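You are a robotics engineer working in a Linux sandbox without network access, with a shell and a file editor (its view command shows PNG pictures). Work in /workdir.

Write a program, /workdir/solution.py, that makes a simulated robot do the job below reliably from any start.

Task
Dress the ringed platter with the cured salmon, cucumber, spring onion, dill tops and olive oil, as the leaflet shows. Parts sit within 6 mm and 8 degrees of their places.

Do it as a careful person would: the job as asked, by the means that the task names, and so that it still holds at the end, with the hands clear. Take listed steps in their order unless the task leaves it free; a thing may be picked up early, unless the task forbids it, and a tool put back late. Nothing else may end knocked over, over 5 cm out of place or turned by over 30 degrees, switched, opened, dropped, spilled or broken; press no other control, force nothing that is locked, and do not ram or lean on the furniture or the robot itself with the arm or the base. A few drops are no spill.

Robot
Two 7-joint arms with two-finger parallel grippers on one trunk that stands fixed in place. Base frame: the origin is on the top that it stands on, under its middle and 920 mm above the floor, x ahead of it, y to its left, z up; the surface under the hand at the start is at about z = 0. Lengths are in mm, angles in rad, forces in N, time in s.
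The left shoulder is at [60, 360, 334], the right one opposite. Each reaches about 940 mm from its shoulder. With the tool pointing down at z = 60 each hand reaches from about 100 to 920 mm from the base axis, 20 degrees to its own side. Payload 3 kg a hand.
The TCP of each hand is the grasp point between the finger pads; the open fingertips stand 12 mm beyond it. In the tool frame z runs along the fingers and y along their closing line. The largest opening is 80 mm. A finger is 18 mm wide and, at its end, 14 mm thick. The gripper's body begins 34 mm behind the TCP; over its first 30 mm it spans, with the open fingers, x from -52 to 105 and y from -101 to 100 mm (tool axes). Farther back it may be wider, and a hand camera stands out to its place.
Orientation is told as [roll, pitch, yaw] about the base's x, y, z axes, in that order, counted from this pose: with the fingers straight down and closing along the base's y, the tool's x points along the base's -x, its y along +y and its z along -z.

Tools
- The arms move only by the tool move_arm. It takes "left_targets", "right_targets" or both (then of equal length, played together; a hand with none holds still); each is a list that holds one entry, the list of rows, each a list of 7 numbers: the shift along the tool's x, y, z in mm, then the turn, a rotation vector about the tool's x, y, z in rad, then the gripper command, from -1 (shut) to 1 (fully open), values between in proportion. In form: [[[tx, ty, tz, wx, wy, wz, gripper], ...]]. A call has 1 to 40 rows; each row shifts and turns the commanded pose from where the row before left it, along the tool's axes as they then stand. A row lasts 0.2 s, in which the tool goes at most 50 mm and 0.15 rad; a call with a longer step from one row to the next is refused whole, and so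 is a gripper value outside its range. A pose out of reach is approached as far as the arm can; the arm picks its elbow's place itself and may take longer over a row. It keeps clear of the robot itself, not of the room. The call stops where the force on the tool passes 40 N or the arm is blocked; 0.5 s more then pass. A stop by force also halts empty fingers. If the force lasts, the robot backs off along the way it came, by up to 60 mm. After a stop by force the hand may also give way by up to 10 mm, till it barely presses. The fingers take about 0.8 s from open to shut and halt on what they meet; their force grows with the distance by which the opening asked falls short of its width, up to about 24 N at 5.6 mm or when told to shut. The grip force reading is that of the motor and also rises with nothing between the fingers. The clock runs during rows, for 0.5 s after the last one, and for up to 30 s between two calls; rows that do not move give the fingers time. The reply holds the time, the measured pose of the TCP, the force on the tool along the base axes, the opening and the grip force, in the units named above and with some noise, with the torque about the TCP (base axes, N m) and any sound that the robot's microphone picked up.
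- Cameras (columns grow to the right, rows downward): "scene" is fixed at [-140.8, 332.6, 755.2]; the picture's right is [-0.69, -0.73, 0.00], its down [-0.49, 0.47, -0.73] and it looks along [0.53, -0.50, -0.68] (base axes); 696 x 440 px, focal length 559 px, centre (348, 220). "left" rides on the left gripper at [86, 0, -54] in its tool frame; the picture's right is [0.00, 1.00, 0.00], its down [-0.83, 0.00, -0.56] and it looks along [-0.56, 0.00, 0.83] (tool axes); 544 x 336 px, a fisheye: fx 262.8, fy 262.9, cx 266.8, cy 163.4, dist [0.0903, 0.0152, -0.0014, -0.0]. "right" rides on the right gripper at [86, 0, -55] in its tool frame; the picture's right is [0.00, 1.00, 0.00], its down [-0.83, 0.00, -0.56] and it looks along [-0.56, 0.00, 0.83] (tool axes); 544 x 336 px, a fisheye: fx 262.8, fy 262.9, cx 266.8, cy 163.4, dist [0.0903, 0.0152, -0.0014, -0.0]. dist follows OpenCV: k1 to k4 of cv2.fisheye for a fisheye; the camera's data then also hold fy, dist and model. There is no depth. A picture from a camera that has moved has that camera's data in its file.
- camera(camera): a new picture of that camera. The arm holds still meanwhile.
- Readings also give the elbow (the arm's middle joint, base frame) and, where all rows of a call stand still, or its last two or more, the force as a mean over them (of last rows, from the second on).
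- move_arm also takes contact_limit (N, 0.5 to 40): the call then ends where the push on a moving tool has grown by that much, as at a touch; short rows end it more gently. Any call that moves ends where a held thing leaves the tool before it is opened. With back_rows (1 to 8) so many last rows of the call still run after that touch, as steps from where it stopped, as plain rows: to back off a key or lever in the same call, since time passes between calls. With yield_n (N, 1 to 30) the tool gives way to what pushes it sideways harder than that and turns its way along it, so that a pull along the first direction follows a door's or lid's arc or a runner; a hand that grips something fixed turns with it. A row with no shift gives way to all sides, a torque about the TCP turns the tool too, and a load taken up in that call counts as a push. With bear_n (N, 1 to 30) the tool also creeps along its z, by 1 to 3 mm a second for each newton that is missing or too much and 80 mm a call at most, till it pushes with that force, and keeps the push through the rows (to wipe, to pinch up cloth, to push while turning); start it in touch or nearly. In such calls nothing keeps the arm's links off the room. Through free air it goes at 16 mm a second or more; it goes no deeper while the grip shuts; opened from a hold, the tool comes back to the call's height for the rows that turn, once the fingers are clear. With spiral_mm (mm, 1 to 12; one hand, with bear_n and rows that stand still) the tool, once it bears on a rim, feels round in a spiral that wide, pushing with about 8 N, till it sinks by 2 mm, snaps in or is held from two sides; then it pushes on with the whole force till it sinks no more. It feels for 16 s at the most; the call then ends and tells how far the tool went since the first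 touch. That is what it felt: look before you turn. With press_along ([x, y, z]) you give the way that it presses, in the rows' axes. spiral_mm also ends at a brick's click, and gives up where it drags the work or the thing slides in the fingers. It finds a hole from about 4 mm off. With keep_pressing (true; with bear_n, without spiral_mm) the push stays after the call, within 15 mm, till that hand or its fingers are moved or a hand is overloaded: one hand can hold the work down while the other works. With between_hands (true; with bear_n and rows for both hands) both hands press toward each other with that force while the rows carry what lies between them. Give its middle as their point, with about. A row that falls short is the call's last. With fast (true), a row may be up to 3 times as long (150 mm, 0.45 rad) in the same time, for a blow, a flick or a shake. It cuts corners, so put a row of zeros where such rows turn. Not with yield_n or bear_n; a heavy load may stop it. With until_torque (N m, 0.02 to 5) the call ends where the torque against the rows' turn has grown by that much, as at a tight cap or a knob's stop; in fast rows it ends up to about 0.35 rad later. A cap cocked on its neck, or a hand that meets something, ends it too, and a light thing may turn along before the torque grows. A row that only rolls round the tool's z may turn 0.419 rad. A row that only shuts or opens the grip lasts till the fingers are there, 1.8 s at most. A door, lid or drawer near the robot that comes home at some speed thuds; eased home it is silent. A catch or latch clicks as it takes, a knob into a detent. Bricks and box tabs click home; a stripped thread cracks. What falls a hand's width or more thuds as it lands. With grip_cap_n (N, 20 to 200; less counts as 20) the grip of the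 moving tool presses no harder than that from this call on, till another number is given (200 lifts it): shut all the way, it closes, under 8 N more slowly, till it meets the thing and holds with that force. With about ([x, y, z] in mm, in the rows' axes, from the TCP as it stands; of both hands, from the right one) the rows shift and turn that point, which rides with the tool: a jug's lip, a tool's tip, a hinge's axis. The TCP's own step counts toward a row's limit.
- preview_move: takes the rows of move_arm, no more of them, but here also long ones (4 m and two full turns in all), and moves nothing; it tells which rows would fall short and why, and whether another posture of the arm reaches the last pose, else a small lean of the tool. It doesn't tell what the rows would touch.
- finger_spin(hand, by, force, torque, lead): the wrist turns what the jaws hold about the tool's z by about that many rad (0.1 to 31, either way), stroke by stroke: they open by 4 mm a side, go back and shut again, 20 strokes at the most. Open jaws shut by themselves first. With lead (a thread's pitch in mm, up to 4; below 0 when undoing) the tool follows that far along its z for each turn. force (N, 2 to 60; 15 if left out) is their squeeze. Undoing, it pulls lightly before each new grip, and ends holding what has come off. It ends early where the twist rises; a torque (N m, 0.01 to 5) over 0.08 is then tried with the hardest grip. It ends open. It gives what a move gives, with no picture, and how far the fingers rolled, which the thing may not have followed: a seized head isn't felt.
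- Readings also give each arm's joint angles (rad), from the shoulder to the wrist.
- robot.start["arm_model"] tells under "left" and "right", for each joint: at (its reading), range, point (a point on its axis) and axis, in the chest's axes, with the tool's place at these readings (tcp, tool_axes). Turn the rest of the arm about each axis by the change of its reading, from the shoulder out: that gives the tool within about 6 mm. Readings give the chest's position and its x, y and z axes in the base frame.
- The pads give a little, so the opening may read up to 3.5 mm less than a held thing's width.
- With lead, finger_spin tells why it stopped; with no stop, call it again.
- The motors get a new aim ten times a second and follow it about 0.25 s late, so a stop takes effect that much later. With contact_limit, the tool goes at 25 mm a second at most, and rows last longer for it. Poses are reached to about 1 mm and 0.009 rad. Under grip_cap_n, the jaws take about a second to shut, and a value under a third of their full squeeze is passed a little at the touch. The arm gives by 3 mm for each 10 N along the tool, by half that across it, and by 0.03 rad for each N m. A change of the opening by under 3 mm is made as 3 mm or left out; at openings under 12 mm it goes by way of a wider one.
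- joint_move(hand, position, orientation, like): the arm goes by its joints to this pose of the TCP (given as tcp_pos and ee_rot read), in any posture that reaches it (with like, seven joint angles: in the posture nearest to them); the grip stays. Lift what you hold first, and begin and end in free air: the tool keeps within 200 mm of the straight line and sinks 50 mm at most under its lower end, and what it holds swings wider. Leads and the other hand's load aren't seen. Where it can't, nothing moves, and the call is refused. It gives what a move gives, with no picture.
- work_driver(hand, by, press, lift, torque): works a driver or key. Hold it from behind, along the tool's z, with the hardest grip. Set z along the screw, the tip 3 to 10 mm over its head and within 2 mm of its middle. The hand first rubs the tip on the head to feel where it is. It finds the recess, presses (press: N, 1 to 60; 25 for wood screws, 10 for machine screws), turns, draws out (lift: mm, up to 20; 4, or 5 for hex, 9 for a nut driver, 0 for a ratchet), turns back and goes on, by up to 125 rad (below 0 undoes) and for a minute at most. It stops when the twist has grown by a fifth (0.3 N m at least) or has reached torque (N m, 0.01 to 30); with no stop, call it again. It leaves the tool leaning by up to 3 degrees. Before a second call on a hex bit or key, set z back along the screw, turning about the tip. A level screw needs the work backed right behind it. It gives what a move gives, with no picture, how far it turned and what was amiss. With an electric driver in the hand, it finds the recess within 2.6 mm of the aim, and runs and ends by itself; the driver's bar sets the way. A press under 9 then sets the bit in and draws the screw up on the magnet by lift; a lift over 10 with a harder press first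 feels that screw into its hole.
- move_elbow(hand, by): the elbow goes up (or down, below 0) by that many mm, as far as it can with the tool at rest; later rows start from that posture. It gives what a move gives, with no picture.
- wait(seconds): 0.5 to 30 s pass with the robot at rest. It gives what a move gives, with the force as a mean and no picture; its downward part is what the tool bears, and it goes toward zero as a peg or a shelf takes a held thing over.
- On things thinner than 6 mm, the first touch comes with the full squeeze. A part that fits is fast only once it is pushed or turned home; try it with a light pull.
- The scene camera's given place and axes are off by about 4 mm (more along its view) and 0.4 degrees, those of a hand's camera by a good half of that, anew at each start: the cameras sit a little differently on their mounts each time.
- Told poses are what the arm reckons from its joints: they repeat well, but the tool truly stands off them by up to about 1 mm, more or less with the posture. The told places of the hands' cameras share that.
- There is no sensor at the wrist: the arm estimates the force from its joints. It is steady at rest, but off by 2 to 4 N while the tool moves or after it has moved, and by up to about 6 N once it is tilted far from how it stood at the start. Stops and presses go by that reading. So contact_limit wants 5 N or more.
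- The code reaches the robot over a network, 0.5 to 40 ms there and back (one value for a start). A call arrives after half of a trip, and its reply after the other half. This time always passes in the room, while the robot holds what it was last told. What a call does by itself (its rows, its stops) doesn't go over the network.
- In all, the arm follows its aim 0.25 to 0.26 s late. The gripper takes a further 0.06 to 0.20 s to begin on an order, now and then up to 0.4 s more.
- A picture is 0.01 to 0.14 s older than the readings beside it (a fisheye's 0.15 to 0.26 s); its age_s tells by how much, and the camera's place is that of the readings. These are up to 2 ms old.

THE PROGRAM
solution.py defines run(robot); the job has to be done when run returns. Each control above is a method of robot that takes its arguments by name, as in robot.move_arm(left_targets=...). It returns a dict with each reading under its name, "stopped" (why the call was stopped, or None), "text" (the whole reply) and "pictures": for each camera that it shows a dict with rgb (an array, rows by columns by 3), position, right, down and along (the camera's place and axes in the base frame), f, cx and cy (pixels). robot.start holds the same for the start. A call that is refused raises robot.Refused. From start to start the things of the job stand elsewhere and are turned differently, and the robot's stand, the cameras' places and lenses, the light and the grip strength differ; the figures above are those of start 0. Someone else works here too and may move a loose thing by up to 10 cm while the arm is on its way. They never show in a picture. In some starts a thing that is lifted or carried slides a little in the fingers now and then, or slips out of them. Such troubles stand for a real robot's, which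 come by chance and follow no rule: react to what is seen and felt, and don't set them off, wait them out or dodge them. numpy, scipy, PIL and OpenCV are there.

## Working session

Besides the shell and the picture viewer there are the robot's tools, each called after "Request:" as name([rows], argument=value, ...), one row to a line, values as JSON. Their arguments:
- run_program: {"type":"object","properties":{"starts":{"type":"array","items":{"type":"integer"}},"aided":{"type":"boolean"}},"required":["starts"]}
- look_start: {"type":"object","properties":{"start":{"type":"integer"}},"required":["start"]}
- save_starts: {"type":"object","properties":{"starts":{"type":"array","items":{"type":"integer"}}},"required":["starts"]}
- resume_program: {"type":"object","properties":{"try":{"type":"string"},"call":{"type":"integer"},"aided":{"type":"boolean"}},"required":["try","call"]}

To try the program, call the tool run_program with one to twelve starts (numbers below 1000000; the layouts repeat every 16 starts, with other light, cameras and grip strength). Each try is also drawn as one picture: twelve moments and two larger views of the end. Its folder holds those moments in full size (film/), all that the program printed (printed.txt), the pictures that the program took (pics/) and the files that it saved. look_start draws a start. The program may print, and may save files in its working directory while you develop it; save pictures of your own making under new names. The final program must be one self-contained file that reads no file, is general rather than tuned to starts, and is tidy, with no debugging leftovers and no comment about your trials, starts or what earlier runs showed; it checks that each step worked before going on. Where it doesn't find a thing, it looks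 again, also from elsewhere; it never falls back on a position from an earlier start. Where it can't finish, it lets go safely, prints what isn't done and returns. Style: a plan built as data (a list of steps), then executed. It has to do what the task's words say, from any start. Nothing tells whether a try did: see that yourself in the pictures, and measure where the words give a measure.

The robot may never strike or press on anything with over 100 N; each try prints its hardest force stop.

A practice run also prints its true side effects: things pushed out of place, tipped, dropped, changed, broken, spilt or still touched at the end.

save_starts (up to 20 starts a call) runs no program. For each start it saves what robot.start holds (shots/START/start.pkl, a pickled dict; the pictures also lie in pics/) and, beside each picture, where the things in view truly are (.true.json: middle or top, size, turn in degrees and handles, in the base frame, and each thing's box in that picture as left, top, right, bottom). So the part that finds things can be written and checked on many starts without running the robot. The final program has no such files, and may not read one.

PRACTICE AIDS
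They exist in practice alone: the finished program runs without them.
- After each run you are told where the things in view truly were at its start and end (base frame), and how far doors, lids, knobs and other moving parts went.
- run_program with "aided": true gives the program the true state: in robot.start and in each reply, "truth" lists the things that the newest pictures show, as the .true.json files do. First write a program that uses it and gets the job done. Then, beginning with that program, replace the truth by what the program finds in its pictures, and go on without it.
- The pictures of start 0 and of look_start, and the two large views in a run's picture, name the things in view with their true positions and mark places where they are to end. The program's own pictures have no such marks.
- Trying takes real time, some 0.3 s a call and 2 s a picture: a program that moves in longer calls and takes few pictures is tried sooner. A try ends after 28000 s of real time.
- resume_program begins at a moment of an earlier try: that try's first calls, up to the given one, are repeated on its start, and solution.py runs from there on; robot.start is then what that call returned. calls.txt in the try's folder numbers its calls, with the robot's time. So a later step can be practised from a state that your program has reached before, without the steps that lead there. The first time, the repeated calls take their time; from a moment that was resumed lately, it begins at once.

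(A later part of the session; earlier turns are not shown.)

```bash
cd /workdir/dev; cat src/52_fit.py src/54_detect.py
```

```text
# ---------------------------------------------------------------- measuring a part

# How far a guess may be off: sideways, in height, in tilt; and how far to search for edges.
Doubt = namedtuple("Doubt", "sideways height tilt reaches")
ROUGH = Doubt(12.0, 4.0, 20 * DEG, (9, 6, 4, 2.5, 2))
CLOSE = Doubt(4.0, 4.0, 12 * DEG, (5, 3, 2))
LEVEL = Doubt(8.0, 0.02, 0.02 * DEG, (5, 3, 2))
HELD = Doubt(3.0, 3.0, 6 * DEG, (7, 5, 3, 2))
SLID = Doubt(2.0, 2.0, 0.02 * DEG, (7, 5, 3, 2))
SOCKETED = Doubt(4.0, 0.02, 1 * DEG, (4, 2))
Edges = namedtuple("Edges", "points spots normals weights")


def silhouette(part, view):
    """Points of the part's frame that outline its colour in the view, and their pixel normals."""
    points = np.vstack([circle(radius, height, 40) for height, radius in part.kind.outline])
    spots = view.project(carried(part.frame, points)).astype(np.float32)
    if part.kind is OIL:
        seen = [cv2.pointPolygonTest(spots[40:] if k < 40 else spots[:40], spot.tolist(), False) > 0
                for k, spot in enumerate(spots)]
        if sum(seen) < 8:
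            return np.zeros((0, 3)), np.zeros((0, 2))
        points, spots = points[seen], spots[seen]
    hull = cv2.convexHull(spots, returnPoints=False)[:, 0]
    hull = np.r_[hull, hull[0]]
    way = np.r_[0, np.cumsum(norm(np.diff(spots[hull], axis=0)))]
    marks = np.linspace(0, way[-1], 72, endpoint=False)
    piece = np.searchsorted(way, marks, "right") - 1
    normals = unit(spots[hull[piece + 1]] - spots[hull[piece]])[:, ::-1] * [1, -1]
    points = np.stack([np.interp(marks, way, column) for column in points[hull].T], -1)
    real = points[:, 2] < (part.kind.outline[-1][0] - 0.1 if part.kind.slender else np.inf)
    return points[real], normals[real]


def colour_edges(part, view, reach):
    """Where the part's colour ends, searched across its expected outline."""
    points, normals = silhouette(part, view)
    spots = view.project(carried(part.frame, points))
    size = view.pixel_size(part.middle)
    steps = np.arange(-int(2 * reach / size) - 8, int(2 * reach / size) + 9) / 2
    lines = spots[:, None] + steps[:, None] * normals[:, None]
    kernel = np.r_[np.ones(6), 0, -np.ones(6)] / 6

    def filtered(values, weights):
        return ndimage.correlate1d(values, weights, axis=1, mode="nearest")

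    colours = sample(view.rgb, lines)
    if part.kind is ONION:  # its stalk fades from green to white
        contrast = norm(filtered(np.sqrt(colours / view.lens.white), kernel))
        fall = filtered(sample(view.mask("stalk"), lines), kernel.clip(0)) * np.tanh(4 * contrast)
    else:
        fall = filtered(sample(view.mask(part.kind.colour), lines), kernel)
    best = (fall * (1 - 0.5 * (steps / steps[-1]) ** 2)).argmax(1)
    change = norm(ndimage.gaussian_filter1d(colours, 1.2, axis=1, order=1))
    change = change ** 4 * np.exp(-((steps - steps[best, None] + 0.3) / 1.7) ** 2) + 1e-12
    spots = spots + ((change * steps).sum(1) / change.sum(1))[:, None] * normals
    return Edges(points, spots, normals, ramp(fall[np.arange(len(best)), best], 0.25, 0.6))


def rim_band(part, view, reach):
    """Where the bright rim on top of a cup or dish is seen."""
    height, radius, width = part.kind.rim
    outward = circle(1.0, 0, 48)
    steps = np.arange(-reach - width, reach + width + 0.01, 0.25)
    lines = view.project(carried(part.frame, outward[:, None] * (radius + steps)[:, None]
                                 + height * UP))
    level = np.sqrt(sample(view.rgb, lines) @ ([0.0, 0.4, 0.6] / view.lens.white))
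    rise = ndimage.gaussian_filter1d(level, 2.0, order=1, mode="nearest")
    half = round(2 * width)
    band = np.sqrt(np.maximum(rise[:, :-2 * half], 0) * np.maximum(-rise[:, 2 * half:], 0))
    band *= 1 - 0.5 * (steps[half:-half] / steps[half]) ** 2
    spots = lines[np.arange(len(lines)), half + band.argmax(1)]
    ring = lines[:, len(steps) // 2]
    along = unit(np.roll(ring, 1, 0) - np.roll(ring, -1, 0))
    return Edges(radius * outward + height * UP, spots, along[:, ::-1] * [1, -1],
                 ramp(band.max(1), 0.004, 0.015))


def seen_edges(part, view, scene, reach, but):
    """All edges of the part that nothing hides in the view."""
    found = [colour_edges(part, view, reach)]
    if part.kind.rim and angle_between(view.eye - part.at(part.kind.height), part.axis) < 62 * DEG:
        found.append(rim_band(part, view, reach))
    edges = Edges(*(np.concatenate(column) for column in zip(*found)))
    points = carried(part.frame, edges.points)
    clear = view.shows(points) & view.shows(points, edges.spots)
    clear &= ~scene.hides(points, view.eye, but)
    return Edges(*(column[clear] for column in edges))


def fit(guess, views, scene, doubt, but=()):
    """The part as the views show it, and the share of its edges that bear this out."""
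    scales = np.array([doubt.sideways, doubt.sideways, doubt.height, doubt.tilt, doubt.tilt])
    across = guess.frame[:3, :2]

    def changed(values):
        change = values * scales
        spin = rotation_matrix(across @ change[3:])
        return pose(guess.middle + change[:3], spin) @ pose(-guess.middle)

    def misses(values, seen):
        frame = changed(values)
        return np.concatenate([((view.project(carried(frame, edges.points)) - edges.spots)
                                * edges.normals).sum(-1) / blur for view, edges, blur in seen])

    values = np.zeros(5)
    for reach in doubt.reaches:
        part, seen = guess.moved(changed(values)), []
        back = inverse(changed(values)) @ part.frame
        for view in views:
            edges = seen_edges(part, view, scene, reach, but)
            blur = np.hypot(0.7, 0.6 / view.pixel_size(part.middle))
            seen.append((view, edges._replace(points=carried(back, edges.points)), blur))
        if sum(len(edges.points) for _, edges, _ in seen) < 12:
            return guess, 0.0
        weights = np.concatenate([edges.weights for _, edges, _ in seen])
        for _ in range(4):
            miss = misses(values, seen)
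            slopes = np.stack([misses(values + 0.01 * e, seen) - miss for e in np.eye(5)], 1) / 0.01
            trust = 0.2 * weights / (1 + (miss / (0.6 * reach)) ** 2)
            values = values - np.linalg.solve(slopes.T * trust @ slopes + np.eye(5),
                                              slopes.T * trust @ miss + values)
    agreement = weights * np.exp(-(misses(values, seen) / 2) ** 2)
    return guess.moved(changed(values)), agreement.mean()


def overlaps(parts, views, scene, but=()):
    """How well each of some accounts of one part covers the patch of its colour, from 0 to 1."""
    shared, joint = np.zeros(len(parts)), np.full(len(parts), 1e-6)
    for view in views:
        drawn = np.zeros((len(parts), *view.rgb.shape[:2]), np.uint8)
        for image, part in zip(drawn, parts):
            crown = [circle(radius, height, 12) for height, radius in part.kind.crown]
            for points in [silhouette(part, view)[0], np.reshape(crown, (-1, 3))]:
                points = carried(part.frame, points)
                points = points[scene.rack_distance(points) > -1]
                if len(points):
                    spots = (8 * view.project(points)).astype(np.int32)
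                    cv2.fillConvexPoly(image, cv2.convexHull(spots), 1, shift=3)
        size = view.pixel_size(parts[0].middle)
        window = cv2.dilate(drawn.max(0), np.ones((3, 3)), iterations=1 + int(9 / size))
        window = (window * view.unexplained(scene, but) > 0) & (view.clear_depth > 1000)
        seen, drawn = view.mask(parts[0].kind.colour)[window], drawn[:, window]
        shared += size * np.minimum(drawn, seen).sum(1)
        joint += size * np.maximum(drawn, seen).sum(1)
    return shared / joint


STEM_LENGTH = 38
STEM_HEIGHTS, STEM_OFFSETS = np.arange(-14, STEM_LENGTH + 15), np.arange(-30, 30.1, 0.25)


def stem_line(part, view, scene):
    """The straight dark green streak near the stem of a dill top.

    Returns the normal of the plane in which the view shows it, and how clear it is at each height.
    """
    side = unit(np.cross(part.axis, view.eye - part.foot))
    points = part.at(STEM_HEIGHTS[:, None, None]) + STEM_OFFSETS[:, None] * side
    r, g, b = np.moveaxis(sample(view.rgb, view.project(points)) / view.lens.white, -1, 0)
    level = np.sqrt(r + b + 0.02) - 0.5 * np.sqrt(g + 0.01)
    rise = ndimage.gaussian_filter(level, (0.7, 2.5), order=(0, 1), mode="nearest")
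    ridge = np.sqrt(np.maximum(-np.roll(rise, 7, 1), 0) * np.maximum(np.roll(rise, -7, 1), 0))
    ridge = ridge / (ridge + 0.006) * view.shows(points)

    def along(foot, neck, heights):
        offsets = foot[..., None] + (neck - foot)[..., None] * heights / STEM_LENGTH
        index = np.broadcast_arrays(heights - STEM_HEIGHTS[0], 4 * (offsets - STEM_OFFSETS[0]))
        return ndimage.map_coordinates(ridge, index, order=1)

    feet, necks = (grid.ravel() for grid in np.mgrid[-28:28:0.25, -14:14:0.25])
    score = along(feet, necks, np.arange(1, STEM_LENGTH - 2, 1.5)).mean(-1)
    best = (score - 0.003 * np.abs(feet) - 0.01 * np.abs(necks - 0.35 * feet)).argmax()
    foot, neck = part.foot + feet[best] * side, part.at(STEM_LENGTH) + necks[best] * side
    return (unit(np.cross(foot - view.eye, neck - view.eye)),
            along(feet[best], necks[best], STEM_HEIGHTS))


def trace_stem(part, views, scene):
    """A dill top as the views show its stem, and how clearly the poorest of them does."""
    for _ in range(2):
        normals, streaks = (np.array(column) for column in
                            zip(*(stem_line(part, view, scene) for view in views)))
        bare = ndimage.uniform_filter1d(streaks, STEM_LENGTH + 1, axis=1, mode="constant")
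        slides = STEM_HEIGHTS - STEM_LENGTH // 2
        best = (bare.sum(0) - 0.006 * np.abs(slides)).argmax()
        ends = np.array([part.foot, part.at(STEM_LENGTH)])
        trust = 10 * ramp(bare[:, best, None], 0.1, 0.35)
        misses = trust * [(view.eye - ends) @ normal for view, normal in zip(views, normals)]
        slopes = trust * (normals - np.outer(normals @ part.axis, part.axis))
        foot, neck = ends + np.linalg.solve(slopes.T @ slopes + np.eye(3), slopes.T @ misses).T
        axis = unit(neck - foot)
        part = Part(part.kind, neck + (slides[best] - STEM_LENGTH) * axis, axis,
                    swing(part.axis, axis) @ part.belly)
    part.streaks = streaks
    return part, bare[:, best].min()
# ---------------------------------------------------------------- finding parts

VOXEL = 4.0
FAIR_AGREEMENT = 0.45


def carve(views, points, colour, scene):
    """How surely each point lies in something of the colour that is none of the known parts."""
    flat = points.reshape(-1, 3)
    hits, misses, open_ = np.zeros(len(flat)), np.zeros(len(flat)), np.arange(len(flat))
    for view in views:
        spots = view.project(flat[open_])
        shown = view.shows(flat[open_], spots)
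        weight = sample(view.unexplained(scene), spots[shown])
        value = sample(cv2.dilate(view.mask(colour), np.ones((2, 2))), spots[shown] + 0.5)
        hits[open_[shown]] += weight * value
        misses[open_[shown]] += weight * (1 - value)
        open_ = open_[misses[open_] < 3.5 + 2 * hits[open_]]
    return (hits / (hits + misses + 0.01) * ramp(hits, 1.0, 1.5)).reshape(points.shape[:-1])


def best_views(views, point, count=5):
    """Views that show the surroundings of the point from near by and from different sides."""
    around = point + circle(22, 0, 8)
    worth = np.array([view.shows(around).mean() ** 2 / view.pixel_size(point) for view in views])
    lines = np.array([view.eye - point for view in views])
    chosen = []
    while len(chosen) < count and worth.max() > 0.01:
        chosen.append(views[worth.argmax()])
        worth *= ramp(angle_between(lines, lines[worth.argmax()]), 0, 30 * DEG)
    return chosen


def face_colours(part, views, height, radii):
    """Colours on rings across the part at that height, from the view that faces them best."""
    outward = part.axis * np.sign(height - part.kind.height / 2)
    points = carried(part.frame, circle(np.array(radii)[:, None, None], height, 36))
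    facing = [np.cos(angle_between(view.eye - part.middle, outward)) * view.shows(points).mean()
              for view in views]
    view = views[np.argmax(facing)]
    return sample(view.rgb, view.project(points)) * 100 / view.lens.white


def paleness(part, views):
    """How pale the green on top of the part is: a cup's cut face is, a curl's skin is not."""
    r, g, b = np.moveaxis(face_colours(part, views, 25, (15, 17, 19, 21)), -1, 0)
    return np.median((b / (g + 5) * (b < 0.9 * g)).max(0))


def turned_round(part):
    return Part(part.kind, part.at(part.kind.outline[-1][0]), -part.axis)


def flat_end_down(part, views):
    """A lying salmon roll, with its foot at the end that is smooth."""
    roughness = [np.log(face_colours(part, views, height, (7, 9, 11))[..., 0] + 6).std()
                 for height, _ in part.kind.outline]
    return part if roughness[0] < roughness[1] else turned_round(part)


def drooping(part, views, scene, but):
    """A dill top in the rack, leaning to the side to which its head spreads."""
    sides = unit(np.cross(UP, [view.eye - part.middle for view in views]))
    steps, offsets = np.arange(-22, 23), []
    for view, side in zip(views, sides):
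        points = part.at(np.arange(45, 95)[:, None, None]) + steps[:, None] * side
        green = sample(view.mask("green") * view.unexplained(scene, but), view.project(points))
        offsets.append((green @ steps).sum() / (green.sum() + 1))
    axis = unit(UP + 3 * DEG * unit(np.linalg.lstsq(sides, offsets, rcond=0.1)[0]))
    return Part(part.kind, part.at(28) - 28 * axis, axis)


def settled(part, views, scene, but=()):
    """A part that seems to stand level or in the rack, taken as standing exactly so."""
    if part.kind.slender:
        if part.tilt < 25 * DEG:
            foot = np.r_[part.middle[:2], RACK_FLOOR]
            if scene.rack_distance(foot[None])[0] < 0:
                part = fit(Part(part.kind, foot, UP), views, scene, SOCKETED, but)[0]
                return drooping(part, views, scene, but) if part.kind is DILL else part
        return part
    ground = scene.support(part.foot[None])[0]
    ends = np.array([part.foot, part.at(part.kind.height)])
    lying = np.r_[part.middle[:2], ground + part.kind.outline[0][1]]
    if abs(part.axis[2]) < 0.2 and norm(part.middle - lying) < 4 and not np.ptp(scene.support(ends)):
        axis = unit(part.axis * [1, 1, 0])
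        return Part(part.kind, lying - axis * part.kind.height / 2, axis)
    level = np.ptp(scene.support(part.foot + circle(0.3 * part.kind.radius, 0, 8))) == 0
    if part.tilt > (10 if level else 6) * DEG or abs(part.foot[2] - ground) > 3.5:
        return part
    if scene.support(part.foot + circle(part.kind.radius - 2, 0, 16)).max() > ground:
        return part
    return fit(Part(part.kind, np.r_[part.middle[:2], ground], UP), views, scene, LEVEL, but)[0]


def round_part_at(middle, kind, views, scene):
    """The best account of a round part at about that place, and how well it agrees."""
    def attempt(kind, axis):
        return fit(Part(kind, middle - axis * kind.height / 2, axis), views, scene, ROUGH)

    part, agreement = attempt(kind, UP)
    if kind is CURL:
        cup, as_cup = attempt(CUP, UP)
        if paleness(part, views) + as_cup - agreement > 0.22:
            part, agreement = cup, as_cup
    if kind is SALMON or part.kind is CURL and agreement < 0.55:
        lying = max((attempt(kind, axis) for axis in circle(1.0, 0, 8)[:4]), key=lambda f: f[1])
        if lying[1] > agreement + 0.04:
            part, agreement = lying
    if part.tilt > 130 * DEG:
        part = turned_round(part)
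    return part, agreement


def find_round_parts(views, scene, points, kind):
    """Enter in the scene the parts of the kind's colour and size that it lacks."""
    filled = carve(views, points, kind.colour, scene) * scene.may_hold_part(points)
    sides = np.array([1.25 * kind.radius, 1.25 * kind.radius, 4 if kind is OIL else 16]) / VOXEL
    if kind is OIL:
        sides[:2] = 4
    solid = ndimage.uniform_filter(filled, sides.round()) > 0.68
    score = ndimage.gaussian_filter(filled, kind.radius / VOXEL / 2, mode="constant") * solid
    raised = points[..., 2] - scene.support(points[:, :, :1]) - kind.height / 2
    score *= np.where(np.abs(raised) < 6, 2, 1)
    while score.max() > 0:
        index = np.unravel_index(score.argmax(), score.shape)
        middle = points[index] - UP * (raised[index] if abs(raised[index]) < 6 else 0)
        score *= norm((points - middle) * [1, 1, 0.4]) > 1.3 * kind.radius
        part, agreement = round_part_at(middle, kind, best_views(views, middle), scene)
        part.agreement = agreement
        if agreement > FAIR_AGREEMENT and scene.has_room_for(part):
            scene.parts.append(part)


def longest_streak(filled, points):
    """The two ends of the best filled straight line of voxels, or None."""
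    seeds = np.argwhere(filled > 0.6)
    if not len(seeds):
        return None
    seeds = seeds[::1 + len(seeds) // 1500]
    rise = (np.arange(300) + 0.5) / 300
    ways = heading(2.4 * np.arange(300)) * np.sqrt(1 - rise ** 2)[:, None] + rise[:, None] * UP
    soft = 0.7 * filled + 0.3 * ndimage.gaussian_filter(filled, 1.0)

    def along(seed, way, steps):
        index = seed[..., None, :] + way[..., None, :] * steps[:, None]
        return ndimage.map_coordinates(soft, np.moveaxis(index, -1, 0), order=1)

    score = along(seeds[:, None], ways, np.linspace(-6.5, 6.5, 10)).mean(-1)
    k, j = np.unravel_index(score.argmax(), score.shape)
    if score[k, j] < 0.33:
        return None
    steps = np.arange(0, 14, 0.5)
    ends = [sign * steps[np.cumsum(along(seeds[k], sign * ways[j], steps) - 0.3).argmax()]
            for sign in (-1, 1)]
    return [points[tuple(seeds[k])] + VOXEL * end * ways[j] for end in ends]


def find_parts_in_rack(views, scene, points):
    """Enter in the scene the parts in the holes of the rack that it lacks."""
    for foot in carried(scene.rack, np.array([(x, 0, RACK_FLOOR) for x in RACK_HOLES])):
        stalk = foot + circle(1.5, 0, 4) + UP * np.arange(26, 56, 3)[:, None, None]
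        if (norm(points[..., 0, :] - foot).min() < 10 and scene.has_room_for(Part(ONION, foot, UP))
                and carve(views, stalk, "green", scene).mean() > 0.5):
            near = best_views(views, foot + 40 * UP)
            guesses = [fit(Part(kind, foot, UP), near, scene, SOCKETED)[0] for kind in (ONION, DILL)]
            cover = overlaps(guesses, near, scene)
            if cover.max() > 0.25:
                scene.parts.append(guesses[cover.argmax()])
                guesses[cover.argmax()].cover = cover


def find_slender_parts(views, scene, points):
    """Enter in the scene the onion brushes and dill tops that it lacks."""
    filled = carve(views, points, "green", scene) * scene.may_hold_part(points)
    while (ends := longest_streak(filled, points)) is not None:
        middle, axis = np.mean(ends, 0), unit(ends[1] - ends[0] + 1e-3 * UP)
        near = best_views(views, middle)
        guesses = [Part(kind, head - way * (kind.height + 1), way) for kind in (ONION, DILL)
                   for head, way in zip(ends, (-axis, axis))]
        guesses = [fit(guess, near, scene, ROUGH)[0] for guess in guesses]
        guesses = [replace(guess, foot=guess.at(shift)) for guess in guesses
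                   for shift in range(-32, 25, 4)]
        cover = overlaps(guesses, near, scene)
        part, agreement = fit(guesses[cover.argmax()], near, scene, CLOSE)
        part.cover = cover.reshape(4,-1).max(1)
        streak = Part(ONION, middle - axis * ONION.height / 2, axis)
        filled *= streak.distance(points) > 1
        part.agreement = agreement
        if agreement > FAIR_AGREEMENT and scene.has_room_for(part):
            scene.parts.append(part)
            left = filled > 0.1
            filled[left] = carve(views, points[left], "green", scene)


def find_parts(views, scene, low, high):
    """Enter in the scene all parts between two corners of the counter that it lacks."""
    points = np.stack(np.mgrid[low[0]:high[0]:VOXEL, low[1]:high[1]:VOXEL, 2:96:VOXEL], -1)
    known = len(scene.parts)
    for kind in (CURL, SALMON, OIL):
        find_round_parts(views, scene, points, kind)
    if scene.rack is not None:
        find_parts_in_rack(views, scene, points)
    find_slender_parts(views, scene, points)
    for part in scene.parts[known:]:
        measure(part, views, scene)
    for part in scene.parts[known:][::-1]:
        if not scene.has_room_for(part):
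            scene.parts.remove(part)


def is_gone(part, views, scene):
    """Whether a view has a free sight of where the part was, and does not show it there."""
    if part.kind.slender:
        core = np.array([part.at(h) for h in np.linspace(4, 0.85 * part.kind.height, 16)])
    else:
        height = part.kind.outline[0][0] + 3 if part.kind is OIL else 0.75 * part.kind.height
        core = carried(part.frame, circle(0.55 * part.kind.radius, height, 16))
    shares = []
    for view in views:
        free = view.shows(core) & ~scene.hides(core, view.eye, [part])
        if free.sum() > 5:
            mask = cv2.dilate(view.mask(part.kind.colour), np.ones((5, 5)))
            shares.append(sample(mask, view.project(core[free])).mean())
    return bool(shares) and np.mean(shares) < 0.6


def measure(part, views, scene):
    """Bring a part of the scene up to date, and tell whether the views bear it out."""
    views = best_views(views, part.middle)
    found, agreement = fit(part, views, scene, CLOSE, [part])
    part.agreement = agreement
    if agreement < FAIR_AGREEMENT:
        return False
    found = settled(found, views, scene, [part])
    part.foot, part.axis = found.foot, found.axis
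    return True


def measure_seated(part, views, scene):
    """The same for a part that was set into another; a slender one can only tip in its hole."""
    found, agreement = fit(part, views, scene, LEVEL, [part])
    needed = 0.3 if part.kind is OIL else FAIR_AGREEMENT  # its rim hardly shows against white
    if agreement < needed or is_gone(part, views, scene):
        return False
    if part.kind.slender:
        height = 17.0 if part.kind is DILL else 0.0  # a round foot slides the other way
        pivot = part.at(height)
        part.axis = unit(found.at(part.kind.outline[-1][0] - 4) - pivot)
        part.foot = pivot - height * part.axis
    else:
        part.foot = found.foot
    return True
```

```bash
cd /workdir/dev; cat x_dev.py x_dill.py rl.py s.py x.sh k.sh ed.py
```

```text
# ---- development wrapper
import pickle,time,sys,copy,traceback
np.set_printoptions(precision=1,suppress=True,linewidth=200)
LOG=[];TR=[[]];CLOCK=[0];OUT=open('dev.txt','w')
def say(*a): print(f'{CLOCK[0]:6.0f} v{len(LOG)}',*a,file=OUT,flush=True)
def pp(p): return f'{p.kind.name[-4:]} {p.middle} t{p.tilt/DEG:.0f}' if p else 'None'
def near(p):
    T=[t for t in TR[0] if t['name'][-4:]==p.kind.name[-4:]]
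    if not T: return ''
    t=min(T,key=lambda t:norm(p.middle-t['centre']));return f"| err {p.middle-t['centre']} T{t['tilt']}"
def raw(p): return p and (p.kind.name,p.foot,p.axis,p.step and PLAN.index(p.step))
def hook(cls,name,after=None,before=None):
    f=getattr(cls,name) if cls else globals()[name]
    def g(*a,**k):
        b=before and before(*a,**k)
        try: r=f(*a,**k)
        except Setback as e: say('  setback in',name,e);raise
        after and after(r,*a,**k);return r
    setattr(cls,name,g) if cls else globals().__setitem__(name,g)
_run=run;_print=print;SEEN=[]
def print(*a,**k):
    if k: return _print(*a,**k)
    say('PRINT',*a);SEEN.append(a)
    if len(SEEN)<4 or 'views' in a: _print(*a)
def run(robot):
    t0=time.time();C=[]
    for n in ('camera','move_arm','joint_move','wait'):
        def w(f=getattr(robot,n),n=n,**k):
            d=f(**k);CLOCK[0]=d.get('time',CLOCK[0])
            if n=='camera': TR[0]=d.get('truth') or []
            if d.get('stopped'): say('  STOP',n,d['stopped'][11:75])
            return d
        setattr(robot,n,w)
    hook(Cook,'__init__',lambda r,s,*a:C.append(s))
    def view(r,s,picture,lens,tool,gap,bodies):
        arm=[a for a in C[0].arms if a.lens is lens][0];sc=C[0].scene
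        tag=[f.name for f in traceback.extract_stack() if f.name not in('g','view','look','look_at','<listcomp>')][-3:]
        LOG.append(dict(picture=dict(picture,rgb=cv2.imencode('.png',picture['rgb'])[1]),tool=tool,gap=gap,bodies=bodies.astype(np.float32),tag=tag,side=arm.side,truth=TR[0],time=CLOCK[0],
            parts=[raw(p) for p in sc.parts],arms={a.side:dict(tool=a.tool,q=a.q,gap=a.gap,load=raw(a.load),opening=a.opening) for a in C[0].arms},step=STEP[0]))
    STEP=[None];hook(View,'__init__',view)
    def st(s,step): STEP[0]=PLAN.index(step);s.is_done(step) or say('==',describe(step))
    hook(Cook,'attempt',before=st)
    hook(Lookout,'sweep',lambda r,s,*a:say('sweep',len(s.scene.parts),[pp(p) for p in s.scene.loose_parts()]))
    hook(Lookout,'inspect',lambda r,s,p:say('inspect',pp(r),r and near(r),'n',len(s.scene.parts)))
    hook(Lookout,'search_round',lambda r,s,p:say('search',p,len(s.scene.parts),pp(s.scene.parts[-1])))
    def desc(g,arms,p,seat):
        t=g.approach.tool;l=p.moved(inverse(t));h=carried(inverse(p.frame),t[None,:3,3])[0]
        say(f"plan {g.arm.side} {type(g.goal).__name__}{getattr(g.goal,'standing','')} cost {g.cost:.1f} lean {angle_between(t[:3,2],-UP)/DEG*np.sign(t[2,0]):.0f} axis {np.degrees(np.arctan2(l.axis[0],-l.axis[2])):.0f} h {h[2]:.0f} off {norm(h[:2]):.0f} w {g.holds.pinch.width}")
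    hook(None,'plan_grasp',desc)
    hook(Arm,'set_gap',lambda r,s,*a:traceback.extract_stack()[-3].name=='squeeze' and (s.grip_force>.5 or s.asked_gap<33) and say('squeeze ask %.1f gap'%s.asked_gap,s.gap,'F',s.grip_force))
    hook(Arm,'move',lambda r,s,t,*a,**k:r>.8 and say('move short',(s.tool-t)[:3,3],'F',s.grip_force))
    hook(Arm,'travel');hook(Arm,'travel_to_any');hook(Cook,'take');hook(Cook,'deliver')
    def ft(r,guess,views,scene,doubt,but=()):
        who=traceback.extract_stack()[-3].name
        if who in('take','measure_seated','measure_load'): say(' fit',who,'moved',r[0].middle-guess.middle,'%.0f deg a%.2f'%(angle_between(r[0].axis,guess.axis)/DEG,r[1]),pp(r[0]),near(r[0]),*([a.error for a in C[0].arms] if who!='take' else []))
    hook(None,'fit',ft)
    def state(arm,p=None):
        if p is None: robot.camera(camera=arm.other.side);p=arm.load.moved(arm.tool)
        T=[t for t in TR[0] if norm((np.array(t['centre'])-p.middle)[:2])<20];b=unit(p.belly*[1,1,0]);F=np.array([b,np.cross(UP,b)])
        d=[t for t in T if 'dill' in t['name']];s=[t for t in T if 'salmon' in t['name']]
        o=min((C[0].place(q) for q in PLAN[1:]),key=lambda q:norm((q-p.middle)[:2]))
        return ' '.join(f"{t['name'][0]} T{t['tilt']} {F@(t['centre']-o)} z{t['centre'][2]:.0f}" for t in d+s)
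    def vf(s,part,step,w):
        if part.kind in (SALMON,DILL):
            V=s.lookout.platter_views(w);V=s.lookout.views_round(part.middle)
            if part.kind is DILL: say('after',state(None,part))
            ok=measure_seated(part,V,s.scene)
            if part.kind is DILL: part.foot=np.r_[part.middle[:2],18];part.axis=UP
            if not ok: raise Setback('it does not sit in its place')
            part.step=step
        else: vf0(s,part,step,w)
    vf0=Cook.verify;Cook.verify=vf
    def lg(s,arm,way):
        l=arm.load
        if l.kind is DILL:
            if l.moved(arm.tool).tilt<.3: say('before',state(arm))
            T=[t for t in TR[0] if 'dill' in t['name'] and norm(t['centre']-l.moved(arm.tool).middle)<40];sd=np.degrees(np.arctan2(arm.tool[1,0],arm.tool[0,0]));b=l.moved(arm.tool).belly
            say(f"release {arm.side} side {sd:.0f} gap {arm.gap} stem y {l.at(58)[1]:.1f} belly {(np.degrees(np.arctan2(b[1],b[0]))-sd+180)%360-180:.0f} spin",T and round((T[0]['yaw']-sd+180)%360-180))
    hook(Cook,'let_go',before=lg)
    hook(None,'is_gone',lambda r,p,*a:r and say('GONE',pp(p),traceback.extract_stack()[-3].name))
    EXTRA(locals())
    try: _run(robot)
    except Exception: say(traceback.format_exc());print(traceback.format_exc()[-600:])
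    finally:
        sc=dict(vars(C[0].scene));sc['parts']=[raw(p) for p in sc['parts']]
        pickle.dump((LOG[:70],sc,{a.side:(a.lens.correction,a.lens.white) for a in C[0].arms}),open('log.pkl','wb'));[pickle.dump(LOG[i:i+70],open(f'log_{i:03d}.pkl','wb')) for i in range(70,len(LOG),70)];print(len(LOG),'views',round(time.time()-t0),'s');OUT.close()
def EXTRA(env): pass
def EXTRA(env):
    rb=env['robot'];rng=np.random.default_rng(int(abs(rb.start['left_tcp_pos'][0]*1000+rb.start['pictures']['left']['f']*1e4))%100000)
    PLAN[:]=[s for s in PLAN if s.ring==0];state=env['state']
    old=Cook.deliver
    def deliver(self,arm,step):
        if step.kind is not DILL: return old(self,arm,step)
        seat=self.seat(step);delivery=self.bring(arm,seat);planned=delivery.tool;rec=self.receiver(step)
        watchers=self.post_watcher(arm,delivery,seat.foot+(seat.depth+10)*UP)
        def true(n): return min((t for t in TR[0] if n in t['name']),key=lambda t:norm((t['centre']-seat.foot)[:2]))
        def go(t): arm.play(arm.rows(t))
        for trial in range(16):
            try:
                for _ in range(3):
                    target=self.line_up(arm,step,planned,watchers);up=shifted(target,37*UP);c=norm((up-arm.tool)[:3,3]);go(up)
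                    if c<3.5: break
                go(target);belly=unit(arm.load.moved(target).belly*[1,1,0])
                # push the roll back to its first place
                back=(self.place(step)-2*belly-self.seat(step).foot)*[1,1,0]
                if norm(back)>1.5:
                    go(shifted(target,back+2.3*unit(back)));go(shifted(target,back));go(shifted(target,back+37*UP))
                    rb.camera(camera=arm.other.side);rec.foot[:2]=true('salmon')['centre'][:2]
                    target=self.line_up(arm,step,planned,watchers);go(shifted(target,37*UP));go(target)
                d,press,two,shift=rng.choice([0,20,40,60]),rng.choice([1,2.]),rng.integers(2),rng.choice([3.2,4])
                t=shifted(target,shift*turn(UP,d*DEG)@belly);go(t);go(shifted(t,-press*UP))
                a=state(arm);A=true('dill');F=arm.grip_force
                if two: arm.set_gap(arm.asked_gap+3.05);rb.wait(seconds=1.5);g=arm.gap;m=state(arm)
                else: m=g=''
                arm.set_gap(47);rb.wait(seconds=20);b=state(arm);B=true('dill')
                say('EXP',d,press,two,shift,F,g,'|',a,'|',m,'|',b,'|',round((B['yaw']-np.degrees(np.arctan2(belly[1],belly[0])))%360))
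                if B['tilt']>12: break
                rec.foot[:2]=true('salmon')['centre'][:2]
                off=turn(UP,(B['yaw']-60)*DEG)@[2.9,0,0];way=unit((B['centre']-off-rec.foot)*[1,1,0]);axis=unit(UP+B['tilt']*DEG*way)
                part=Part(DILL,rec.foot+2.35*way+30*UP-30*axis,axis);now=arm.load.moved(t)
                rot=swing(now.axis,axis);go(pose(part.foot+.3*UP,rot)@pose(-now.foot)@t)
                arm.squeeze(seating_holds(DILL));go(shifted(arm.tool,1.5*UP))
                go(pose(rec.foot+2*UP)@pose(-now.foot)@t);go(shifted(arm.tool,36*UP))
            except Setback as e: say('EXP fail',e);break
        self.attempts[step]=99;arm.load=None;Cook.step_back=lambda s:0;Lookout.look_over_platter=lambda s:0
    Cook.deliver=deliver
"load the log of a dev run"
import pickle,glob,numpy as np,cv2,lib
from lib import *
from data import crop,overlay,compare
from mont import mont
np.set_printoptions(precision=1,suppress=True,linewidth=200)
KINDS={k.name:k for k in (OIL,CUP,CURL,SALMON,ONION,DILL)}
def cooked(r): return r and Part(KINDS[r[0]],r[1],r[2],step=None if r[3] is None else PLAN[r[3]])
def pp(p): return f'{p.kind.name[-4:]} {p.middle} t{p.tilt/DEG:.0f}' if p else 'None'
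class Run:
    def __init__(s,name):
        s.dir=sorted(glob.glob(f'/workdir/runs/*{name}' if '_' in str(name) else f'/workdir/runs/*_start{name}'))[-1]
        s.L,s.sc,s.cal=pickle.load(open(s.dir+'/log.pkl','rb'));s.lens={}
        for f in sorted(glob.glob(s.dir+'/log_*.pkl')): s.L+=pickle.load(open(f,'rb'))
    def view(s,k):
        e=s.L[k];p=dict(e['picture'],rgb=cv2.imdecode(e['picture']['rgb'],1))
        if e['side'] not in s.lens:
            l=s.lens[e['side']]=Lens(p);l.correction,l.white=s.cal[e['side']]
        return View(p,s.lens[e['side']],e['tool'],e['gap'],e['bodies'])
    def scene(s,k=None):
        d=dict(s.sc);d['parts']=[cooked(r) for r in (d['parts'] if k is None else s.L[k]['parts'])]
        return Scene(**{k:v for k,v in d.items() if k in Scene.__dataclass_fields__})
    def where(s,tag): return [k for k,e in enumerate(s.L) if tag in e['tag']]
    def truth(s,k,p):
        T=[t for t in s.L[k]['truth'] if t['name'][-4:]==p.kind.name[-4:] and norm(p.middle-t['centre'])<30]
        return min(T,key=lambda t:norm(p.middle-t['centre'])) if T else None
    def cook(s,k):
        "a Cook on a kinematic stand-in, in the state of view k"
        import sim
        n=int(s.dir.split('start')[-1]);rb=sim.Fake(n);rb.note=print;e=s.L[k]
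        Arm.has_grip=lambda s:True;c=Cook(rb,PLAN);cols=c.scene.columns;vars(c.scene).update(vars(s.scene(k)));c.scene.columns=cols
        for a in c.arms:
            d=e['arms'][a.side];rb.d[a.side+'_finger_gap']=d['gap'];a.read(rb.put(a.side,d['q']));a.load=cooked(d['load']);a.opening=d['opening'];a.asked_gap=min(d['gap'],80)
        return c
"summary of the dill steps of a batch"
import re,glob,sys
for f in sorted(glob.glob(f'/workdir/runs/{sys.argv[1]}*/dev.txt')):
    on=False;out=[];rel=[]
    for l in open(f):
        l=re.sub(r' +',' ',l).replace('[ ','[')
        if ' == ' in l: on='dill' in l
        if not on: continue
        m=re.search(r'plan (\w)\w+ (\w{4})\w* cost \S+ lean (\S+) axis (\S+)',l)
        if m: out.append(['S' if m[2]=='Seat' else 'o',m[4],'',''])
        m=re.search(r'squeeze ask (\S+) gap (\S+) F (\S+)',l)
        if m:
            out[-1][2]=f'{m[2]}/{m[3]}'
            if float(m[3])>12: out[-1][3]+='H'
        if 'PRINT' in l and 'slipped' in l: out[-1][3]+='SLIP'
        if 'PRINT' in l and 'shifted' in l: out[-1][3]+='sh'
        if 'PRINT' in l and 'missed' in l: out[-1][3]+='miss'
        if 'left the tool' in l and 'STOP' in l: out[-1][3]+='L'
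        m=re.search(r'(v\d+) before (.*)',l)
        if m: rel.append(m[1]+' '+out[-1][2]+' '+m[2])
        m=re.search(r'release (\w).* spin (-?\d+)',l)
        if m and rel and 'sp' not in rel[-1]: rel[-1]+=f' {m[1]} sp{m[2]}'
        m=re.search(r'after (.*)',l)
        if m: rel[-1]+=' -> '+m[1]
    print(f.split('/')[-2],' '.join(f'{a}{b}:{c}{d}' for a,b,c,d in out))
    for r in rel: print('   ',r.replace(' z33','').replace(' T0 [','[').replace(' z54',''))
#!/bin/bash
for f in /workdir/runs/$1*/dev.txt; do echo "#$(basename $(dirname $f))"; grep -h EXP $f | sed -E 's/ +/ /g; s/\[ /[/g; s/^ ?[0-9]+ v[0-9]+ EXP //; s/ z33//g; s/ z54//g; s/s T0 /s/g; s/d T/T/g; s/\.0? /. /g' | awk -F'|' '{sub(/ s\[.*/," ",$3); a=$2; b=$4; sub(/.* s\[/,"",a); sub(/.* s\[/,"",b); if(a==b) sub(/ s\[.*/," ",$4); print $1"|"$2"|"$3"|"$4"|"$5}'| cut -c1-150; done
#!/bin/bash
# k.sh run kindword [exclude]: the log of the steps with that word
awk -v w="$2" '/ == /{on=index($0,w)} on' /workdir/runs/$1/dev.txt | grep -v -E "setback in|fit take|changed by as|the force on the tool changed|sweep|move short \[[- ]*[01]\.[0-9 ][- ]*[01]\.[0-9 ][- ]*[01]\.[0-9 ]?\]|${3:-zzzz}" | sed -E 's/ +/ /g; s/^ ?[0-9]+ //; s/\[ /[/g; s/fit measure_load moved/ML/; s/fit measure_seated moved/MS/; s/\] \[[-0-9. ]*\]$/]/; s/(T[0-9]+) \[.*/\1/; s/PRINT the [a-z ]* on /P /; s/ n 1[0-9]$//' | python3 -c "
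import sys,re
last=''
for l in sys.stdin:
    l=l.rstrip();m=re.search(r'squeeze ask (\S+) gap (\S+) F (\S+)',l)
    if m: print(' '+'/'.join(m.groups()),end='');continue
    if ' ML ' in l and l.split()[:2]==last.split()[:2]: continue
    print('\n'+l[:120],end='');last=l
print()"
def sub(f,a,b,n=1):
    import glob
    f=glob.glob(f'/workdir/dev/src/{f}*')[0] if f[0].isdigit() else f
    s=open(f).read(); assert a in s,(f,a); assert n==0 or s.count(a)==1,(f,a,s.count(a)); open(f,'w').write(s.replace(a,b))
def cut(f,a,b,new):
    "replace from a up to (not including) b"
    import glob
    f=glob.glob(f'/workdir/dev/src/{f}*')[0] if f[0].isdigit() else f
    s=open(f).read(); i=s.index(a); j=s.index(b,i+1) if b else len(s); open(f,'w').write(s[:i]+new+s[j:])
```

```bash
cd /workdir/dev; python3 s.py 034 | cut -c1-150; ./x.sh 035
```

```text
034_start65 S-54:29.5/10.8L S-42:29.3/10.4LHLHL S-48:30.4/3.1
    v177 29.5/10.8 d T1 [5.7 -1.5] s[1.6 -0.5] l sp-145 -> d T2 [7.1 -1.9] s[1.6 -0.5]
    v192 29.3/10.4 d T1 [4.4 0.9] s[0.3 0.6] r sp-148 -> d T2 [5.3 0.7] s[0.3 0.6]
    v207 30.4/3.1 d[4.1 -3.2] s[-0.7 -2. ] l sp-148 -> d T1 [4.9 -2.5] s[-0.7 -2. ]
034_start66 o-73:25.5/6.0 S-42:30.3/3.3L o-73:32.6/3.5 S-36:30.3/3.2 S-36:30.3/3.5 S-30:30.3/3.9
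    v221 30.3/3.2 d T5 [3.3 -2.5] z53 s[-1.8 -0.8] r sp-149 -> d T8 [4. -1.7] z53 s[-1.8 -0.8]
    v236 30.3/3.5 d T1 [2.3 0.7] s[-1.6 1.4] r sp-149 -> d T2 [3.5 1.5] s[-1.6 1.4]
    v251 30.3/3.9 d T3 [5.4 0.4] z53 s[1. -0.3] r sp-156 -> d T5 [6.3 0.9] s[1. -0.3]
034_start67 S-54:30.0/3.1 S-42:30.0/3.2 S-42:30.0/3.6
    v181 30.0/3.1 d T1 [2.5 1. ] z64 s[-0.6 1.6] l sp-149 -> d T5 [3.5 2.7] s[-0.6 1.6]
    v196 30.0/3.2 d[2.6 -0.5] s[-2.3 0.4] r sp-148 -> d T2 [2.8 0.5] s[-2.3 0.4]
    v211 30.0/3.6 d T3 [3.7 -3.8] s[-2.3 -1.8] r sp-150 -> d T8 [1.7 0.2] s[-2.3 -1.8]
034_start68 o-77:28.0/3.5 S-42:29.6/3.2L o77:28.4/3.1H S-36:30.0/3.8
    v185 29.6/3.2 d T1 [3. -1.8] s[-1.3 0.8] r sp-148 -> d T7 [3.6 1.3] s[-1.3 0.8]
    v204 30.0/3.8 d T2 [0.2 -1.2] s[-2.7 -0.6] r sp-150 -> d T8 [-0.4 1. ] s[-2.7 -0.6]
034_start69 S-54:30.2/3.3 S-42:30.2/3.7 S-42:30.0/3.2
    v199 30.2/3.3 d T1 [4.1 -3.4] z55 s[-0. -2.4] l sp-148 -> d T5 [4.8 -0.7] s[-0. -2.4]
    v214 30.2/3.7 d T2 [1.7 -0.4] s[-3. 1.4] r sp-150 -> d T4 [2.1 1.5] s[-3. 1.4]
    v229 30.0/3.2 d T4 [3.4 -3.4] s[-1.1 -1.1] l sp-149 -> d T9 [5. -1.1] z53 s[-1.1 -1.1]
034_start71 
034_start73 o-102:23.7/7.2 S-54:24.0/3.9shsh S-42:29.1/6.4L S-42:30.3/3.2
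    v215 24.0/3.9 d T5 [3.8 -5.8] z52 s[1. -0.9] r sp-179 -> d T8 [4.1 -4.8] s[1. -0.9]
    v230 29.1/6.4 d T1 [3.5 -1.3] s[-1.1 1.6] r sp-149 -> d T7 [4.2 2.7] s[-1.1 1.6]
    v247 30.3/3.2 d[4.9 -0.6] s[-0.2 -0.5] l sp-149 -> d T2 [4.9 -0.6] s[-0.2 -0.5]
034_start75 o-73:26.0/3.2LH S-54:29.8/3.2L o77:31.1/3.4L S-36:28.9/10.1LHHL o73:31.9/9.7L S-36:29.0/7.1LHLHL
    v187 29.8/3.2 d T1 [5.9 0.4] s[0.9 1.1] l sp-142 -> d T3 [6.3 1.3] s[0.9 1.1]
    v208 28.9/10.1 d T1 [4.5 -0.8] s[0.5 0.3] r sp-145 -> d T8 [2.5 2.2] s[0.5 0.3]
    v227 29.0/7.1 d T1 [4.7 -0.7] z53 s[0.2 1.5] r sp-146 -> d T6 [4.1 2.2] s[0.2 1.5]
034_start76 o-73:26.0/3.6L S-42:30.2/3.2 S-42:30.2/3.2 S-42:30.2/3.4
    v187 30.2/3.2 d T1 [4.2 -1.1] s[-0.6 0.5] r sp-150 -> d T3 [5.1 -1.6] s[-1.1 -0.3]
    v205 30.2/3.2 d T1 [3.2 -2.9] s[-0.8 -0.9] r sp-148 -> d T3 [3.2 -0.9] s[-0.8 -0.9]
    v220 30.2/3.4 d T4 [3.7 -2.1] s[-1.8 -0. ] l sp-149 -> d T7 [4.5 -0.9] z53 s[-1.8 -0. ]
034_start77 S-42:30.0/3.3 S-42:30.0/3.2
    v182 30.0/3.3 d T2 [4.5 -3. ] s[0.4 -1.9] l sp-149 -> d T3 [5.4 -2.5] s[0.4 -1.9]
    v197 30.0/3.2 d T4 [3.4 0. ] s[-2.6 0. ] l sp-149 -> d T4 [3.4 -1. ] s[-2.6 0. ]
034_start79 S-54:30.2/3.2L S-48:30.2/3.2 o-90:26.3/3.4 S-42:29.5/5.2
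    v199 30.2/3.2 d T1 [6.1 -1.5] s[1.2 0.1] r sp-141 -> d T6 [5.3 1.2] s[1.2 0.1]
    v216 30.2/3.2 d T1 [3.2 0.7] s[-1.1 1.8] r sp-149 -> d T3 [3.9 1.5] s[-1.1 1.8]
    v235 29.5/5.2 d T1 [4. -1.2] s[-1. -0.1] r sp-147 -> d T7 [1. 1.8] s[-1. -0.1]
#035_start1
40 2. 1 4. 18. 32.6 | T4 [3.2 1.4] z53 s[-0.3 -0.6] | T4 [3.2 1.4] | T4 [3.2 1.4] | 29
0 1. 1 4. 22.6 21.1 | T5 [16. -5.1] z79 s T2 [3.8 -1.7] z30 | T15 [9.3 -5.5] z84 | s[3.8 -1.7] | 301
#035_start10
20 1. 0 3.2 2.4 | T12 [10. -8.1] z79 s[0.2 -1.2] | | | 39
#035_start19
60 1. 1 3.2 2.4 33.3 | T4 [1.4 -1.5] z55 s[-0.4 -0.3] | T8 [-0.8 -1.6] | T8 [-0.8 -1.6] | 30
0 1. 0 3.2 3.3 | T3 [0.2 -3.4] s[-4. -0.] | | T6 [-0.6 2. ] | 29
0 1. 1 4. 3.8 32.8 | T2 [2.1 -4.6] s[-2.7 -0.4] | T1 [2.4 -3.2] | T6 [1.3 0.7] | 29
60 1. 0 4. 3.1 | T2 [0.9 -0.6] s[-1.8 0.1] | | T9 [1.5 -3.7] z53 | 29
0 1. 0 3.2 3.3 | T3 [2.4 -3.2] z53 s[-1.8 0.1] | | T4 [3.3 -2.7] | 28
0 2. 0 3.2 3.1 | T2 [2.5 -3.2] s[-1.3 -0.8] | | T9 [4. 0.] z53 | 33
60 2. 0 4. 0.1 | T5 [5.4 -0.3] s[-0.4 -0.3] | | T5 [5.4 -0.3] | 40
fail the fingers found nothing to hold||||
#035_start3
40 1. 1 4. 5.2 32.9 | T2 [3.7 1.5] s[-0.3 0.3] | T4 [5. 1.1] | T4 [5. 1.1] | 30
fail it has slipped out of the fingers||||
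#035_start5
60 2. 1 3.2 2.8 32.8 | T2 [3.4 1.8] s[-0.6 0.7] | T4 [4.7 1.4] | T4 [4.7 1.4] | 30
20 1. 0 3.2 2.8 | T1 [4.4 0.1] s[-0.6 0.7] | | T1 [4.4 0.1] | 30
0 2. 1 4. 3.5 33.1 | T3 [5.4 -1.7] s[0.4 -1. ] | T6 [6.2 -1.2] | T6 [6.2 -1.2] | 30
40 2. 1 4. 2.2 32.7 | T4 [7.1 -0.7] s[1.8 -1.4] | T4 [6.7 -2.1] | T4 [6.7 -2.1] | 33
40 2. 1 4. 3.3 32.3 | T3 [3.5 -0.4] s[-1. -0.7] | T4 [4.4 0.1] | T5 [4.4 0.1] | 33
20 2. 1 3.2 0. 31.9 | T6 [4.5 -2.2] z53 s[-1. -0.7] | T6 [5. -3.1] | T6 [5. -3.1] | 33
20 2. 1 3.2 0.1 31.7 | T7 [5. -3.] z53 s[-1. -0.7] | T7 [5. -3.] z53 | T7 [5. -3.] z53 | 35
fail it has slipped out of the fingers||||
#035_start65
0 1. 0 4. 2.4 | T2 [5.2 -0.7] s[-0.3 0.7] | | T3 [5.2 -0.7] | 28
40 1. 1 4. 3.1 32.8 | T3 [3.3 0.5] s[-1.2 0.2] | T4 [3.3 0.5] | T4 [3.3 0.5] | 28
40 2. 0 3.2 2.7 | T1 [4.2 1. ] s[0.2 -0.1] | | T1 [4.7 0.1] | 28
40 1. 1 4. 2.4 32.6 | T1 [5.3 -3. ] z63 s[0.3 -2.4] | T4 [5.3 -3. ] | T8 [3.3 0.5] | 28
60 1. 1 3.2 1.7 21.1 | T0 [3.9 -2.7] z52 s[0.3 -2.4] | T2 [3.9 -2.7] | T8 [2.7 -6.7] | 28
40 2. 0 4. 0.6 | T3 [4.7 -2.2] s[0.3 -2.4] | | T5 [5.1 -0.9] | 25
40 1. 1 4. 2.2 20.5 | T3 [1.5 -0.5] z53 s[-2. -0.2] | T4 [2.4 -0.1] | T9 [3.3 0.4] z53 | 24
40 1. 0 3.2 3.2 | T3 [2.4 -0. ] z53 s[-1.2 0.2] | | T8 [3.5 -4. ] z53 | 25
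0 1. 1 3.2 2.8 20.6 | T2 [3.4 -1.8] z53 s[-1.2 0.2] | T3 [2.5 -2.3] | T5 [2.2 -3.6] | 26
fail the fingers found nothing to hold||||
```

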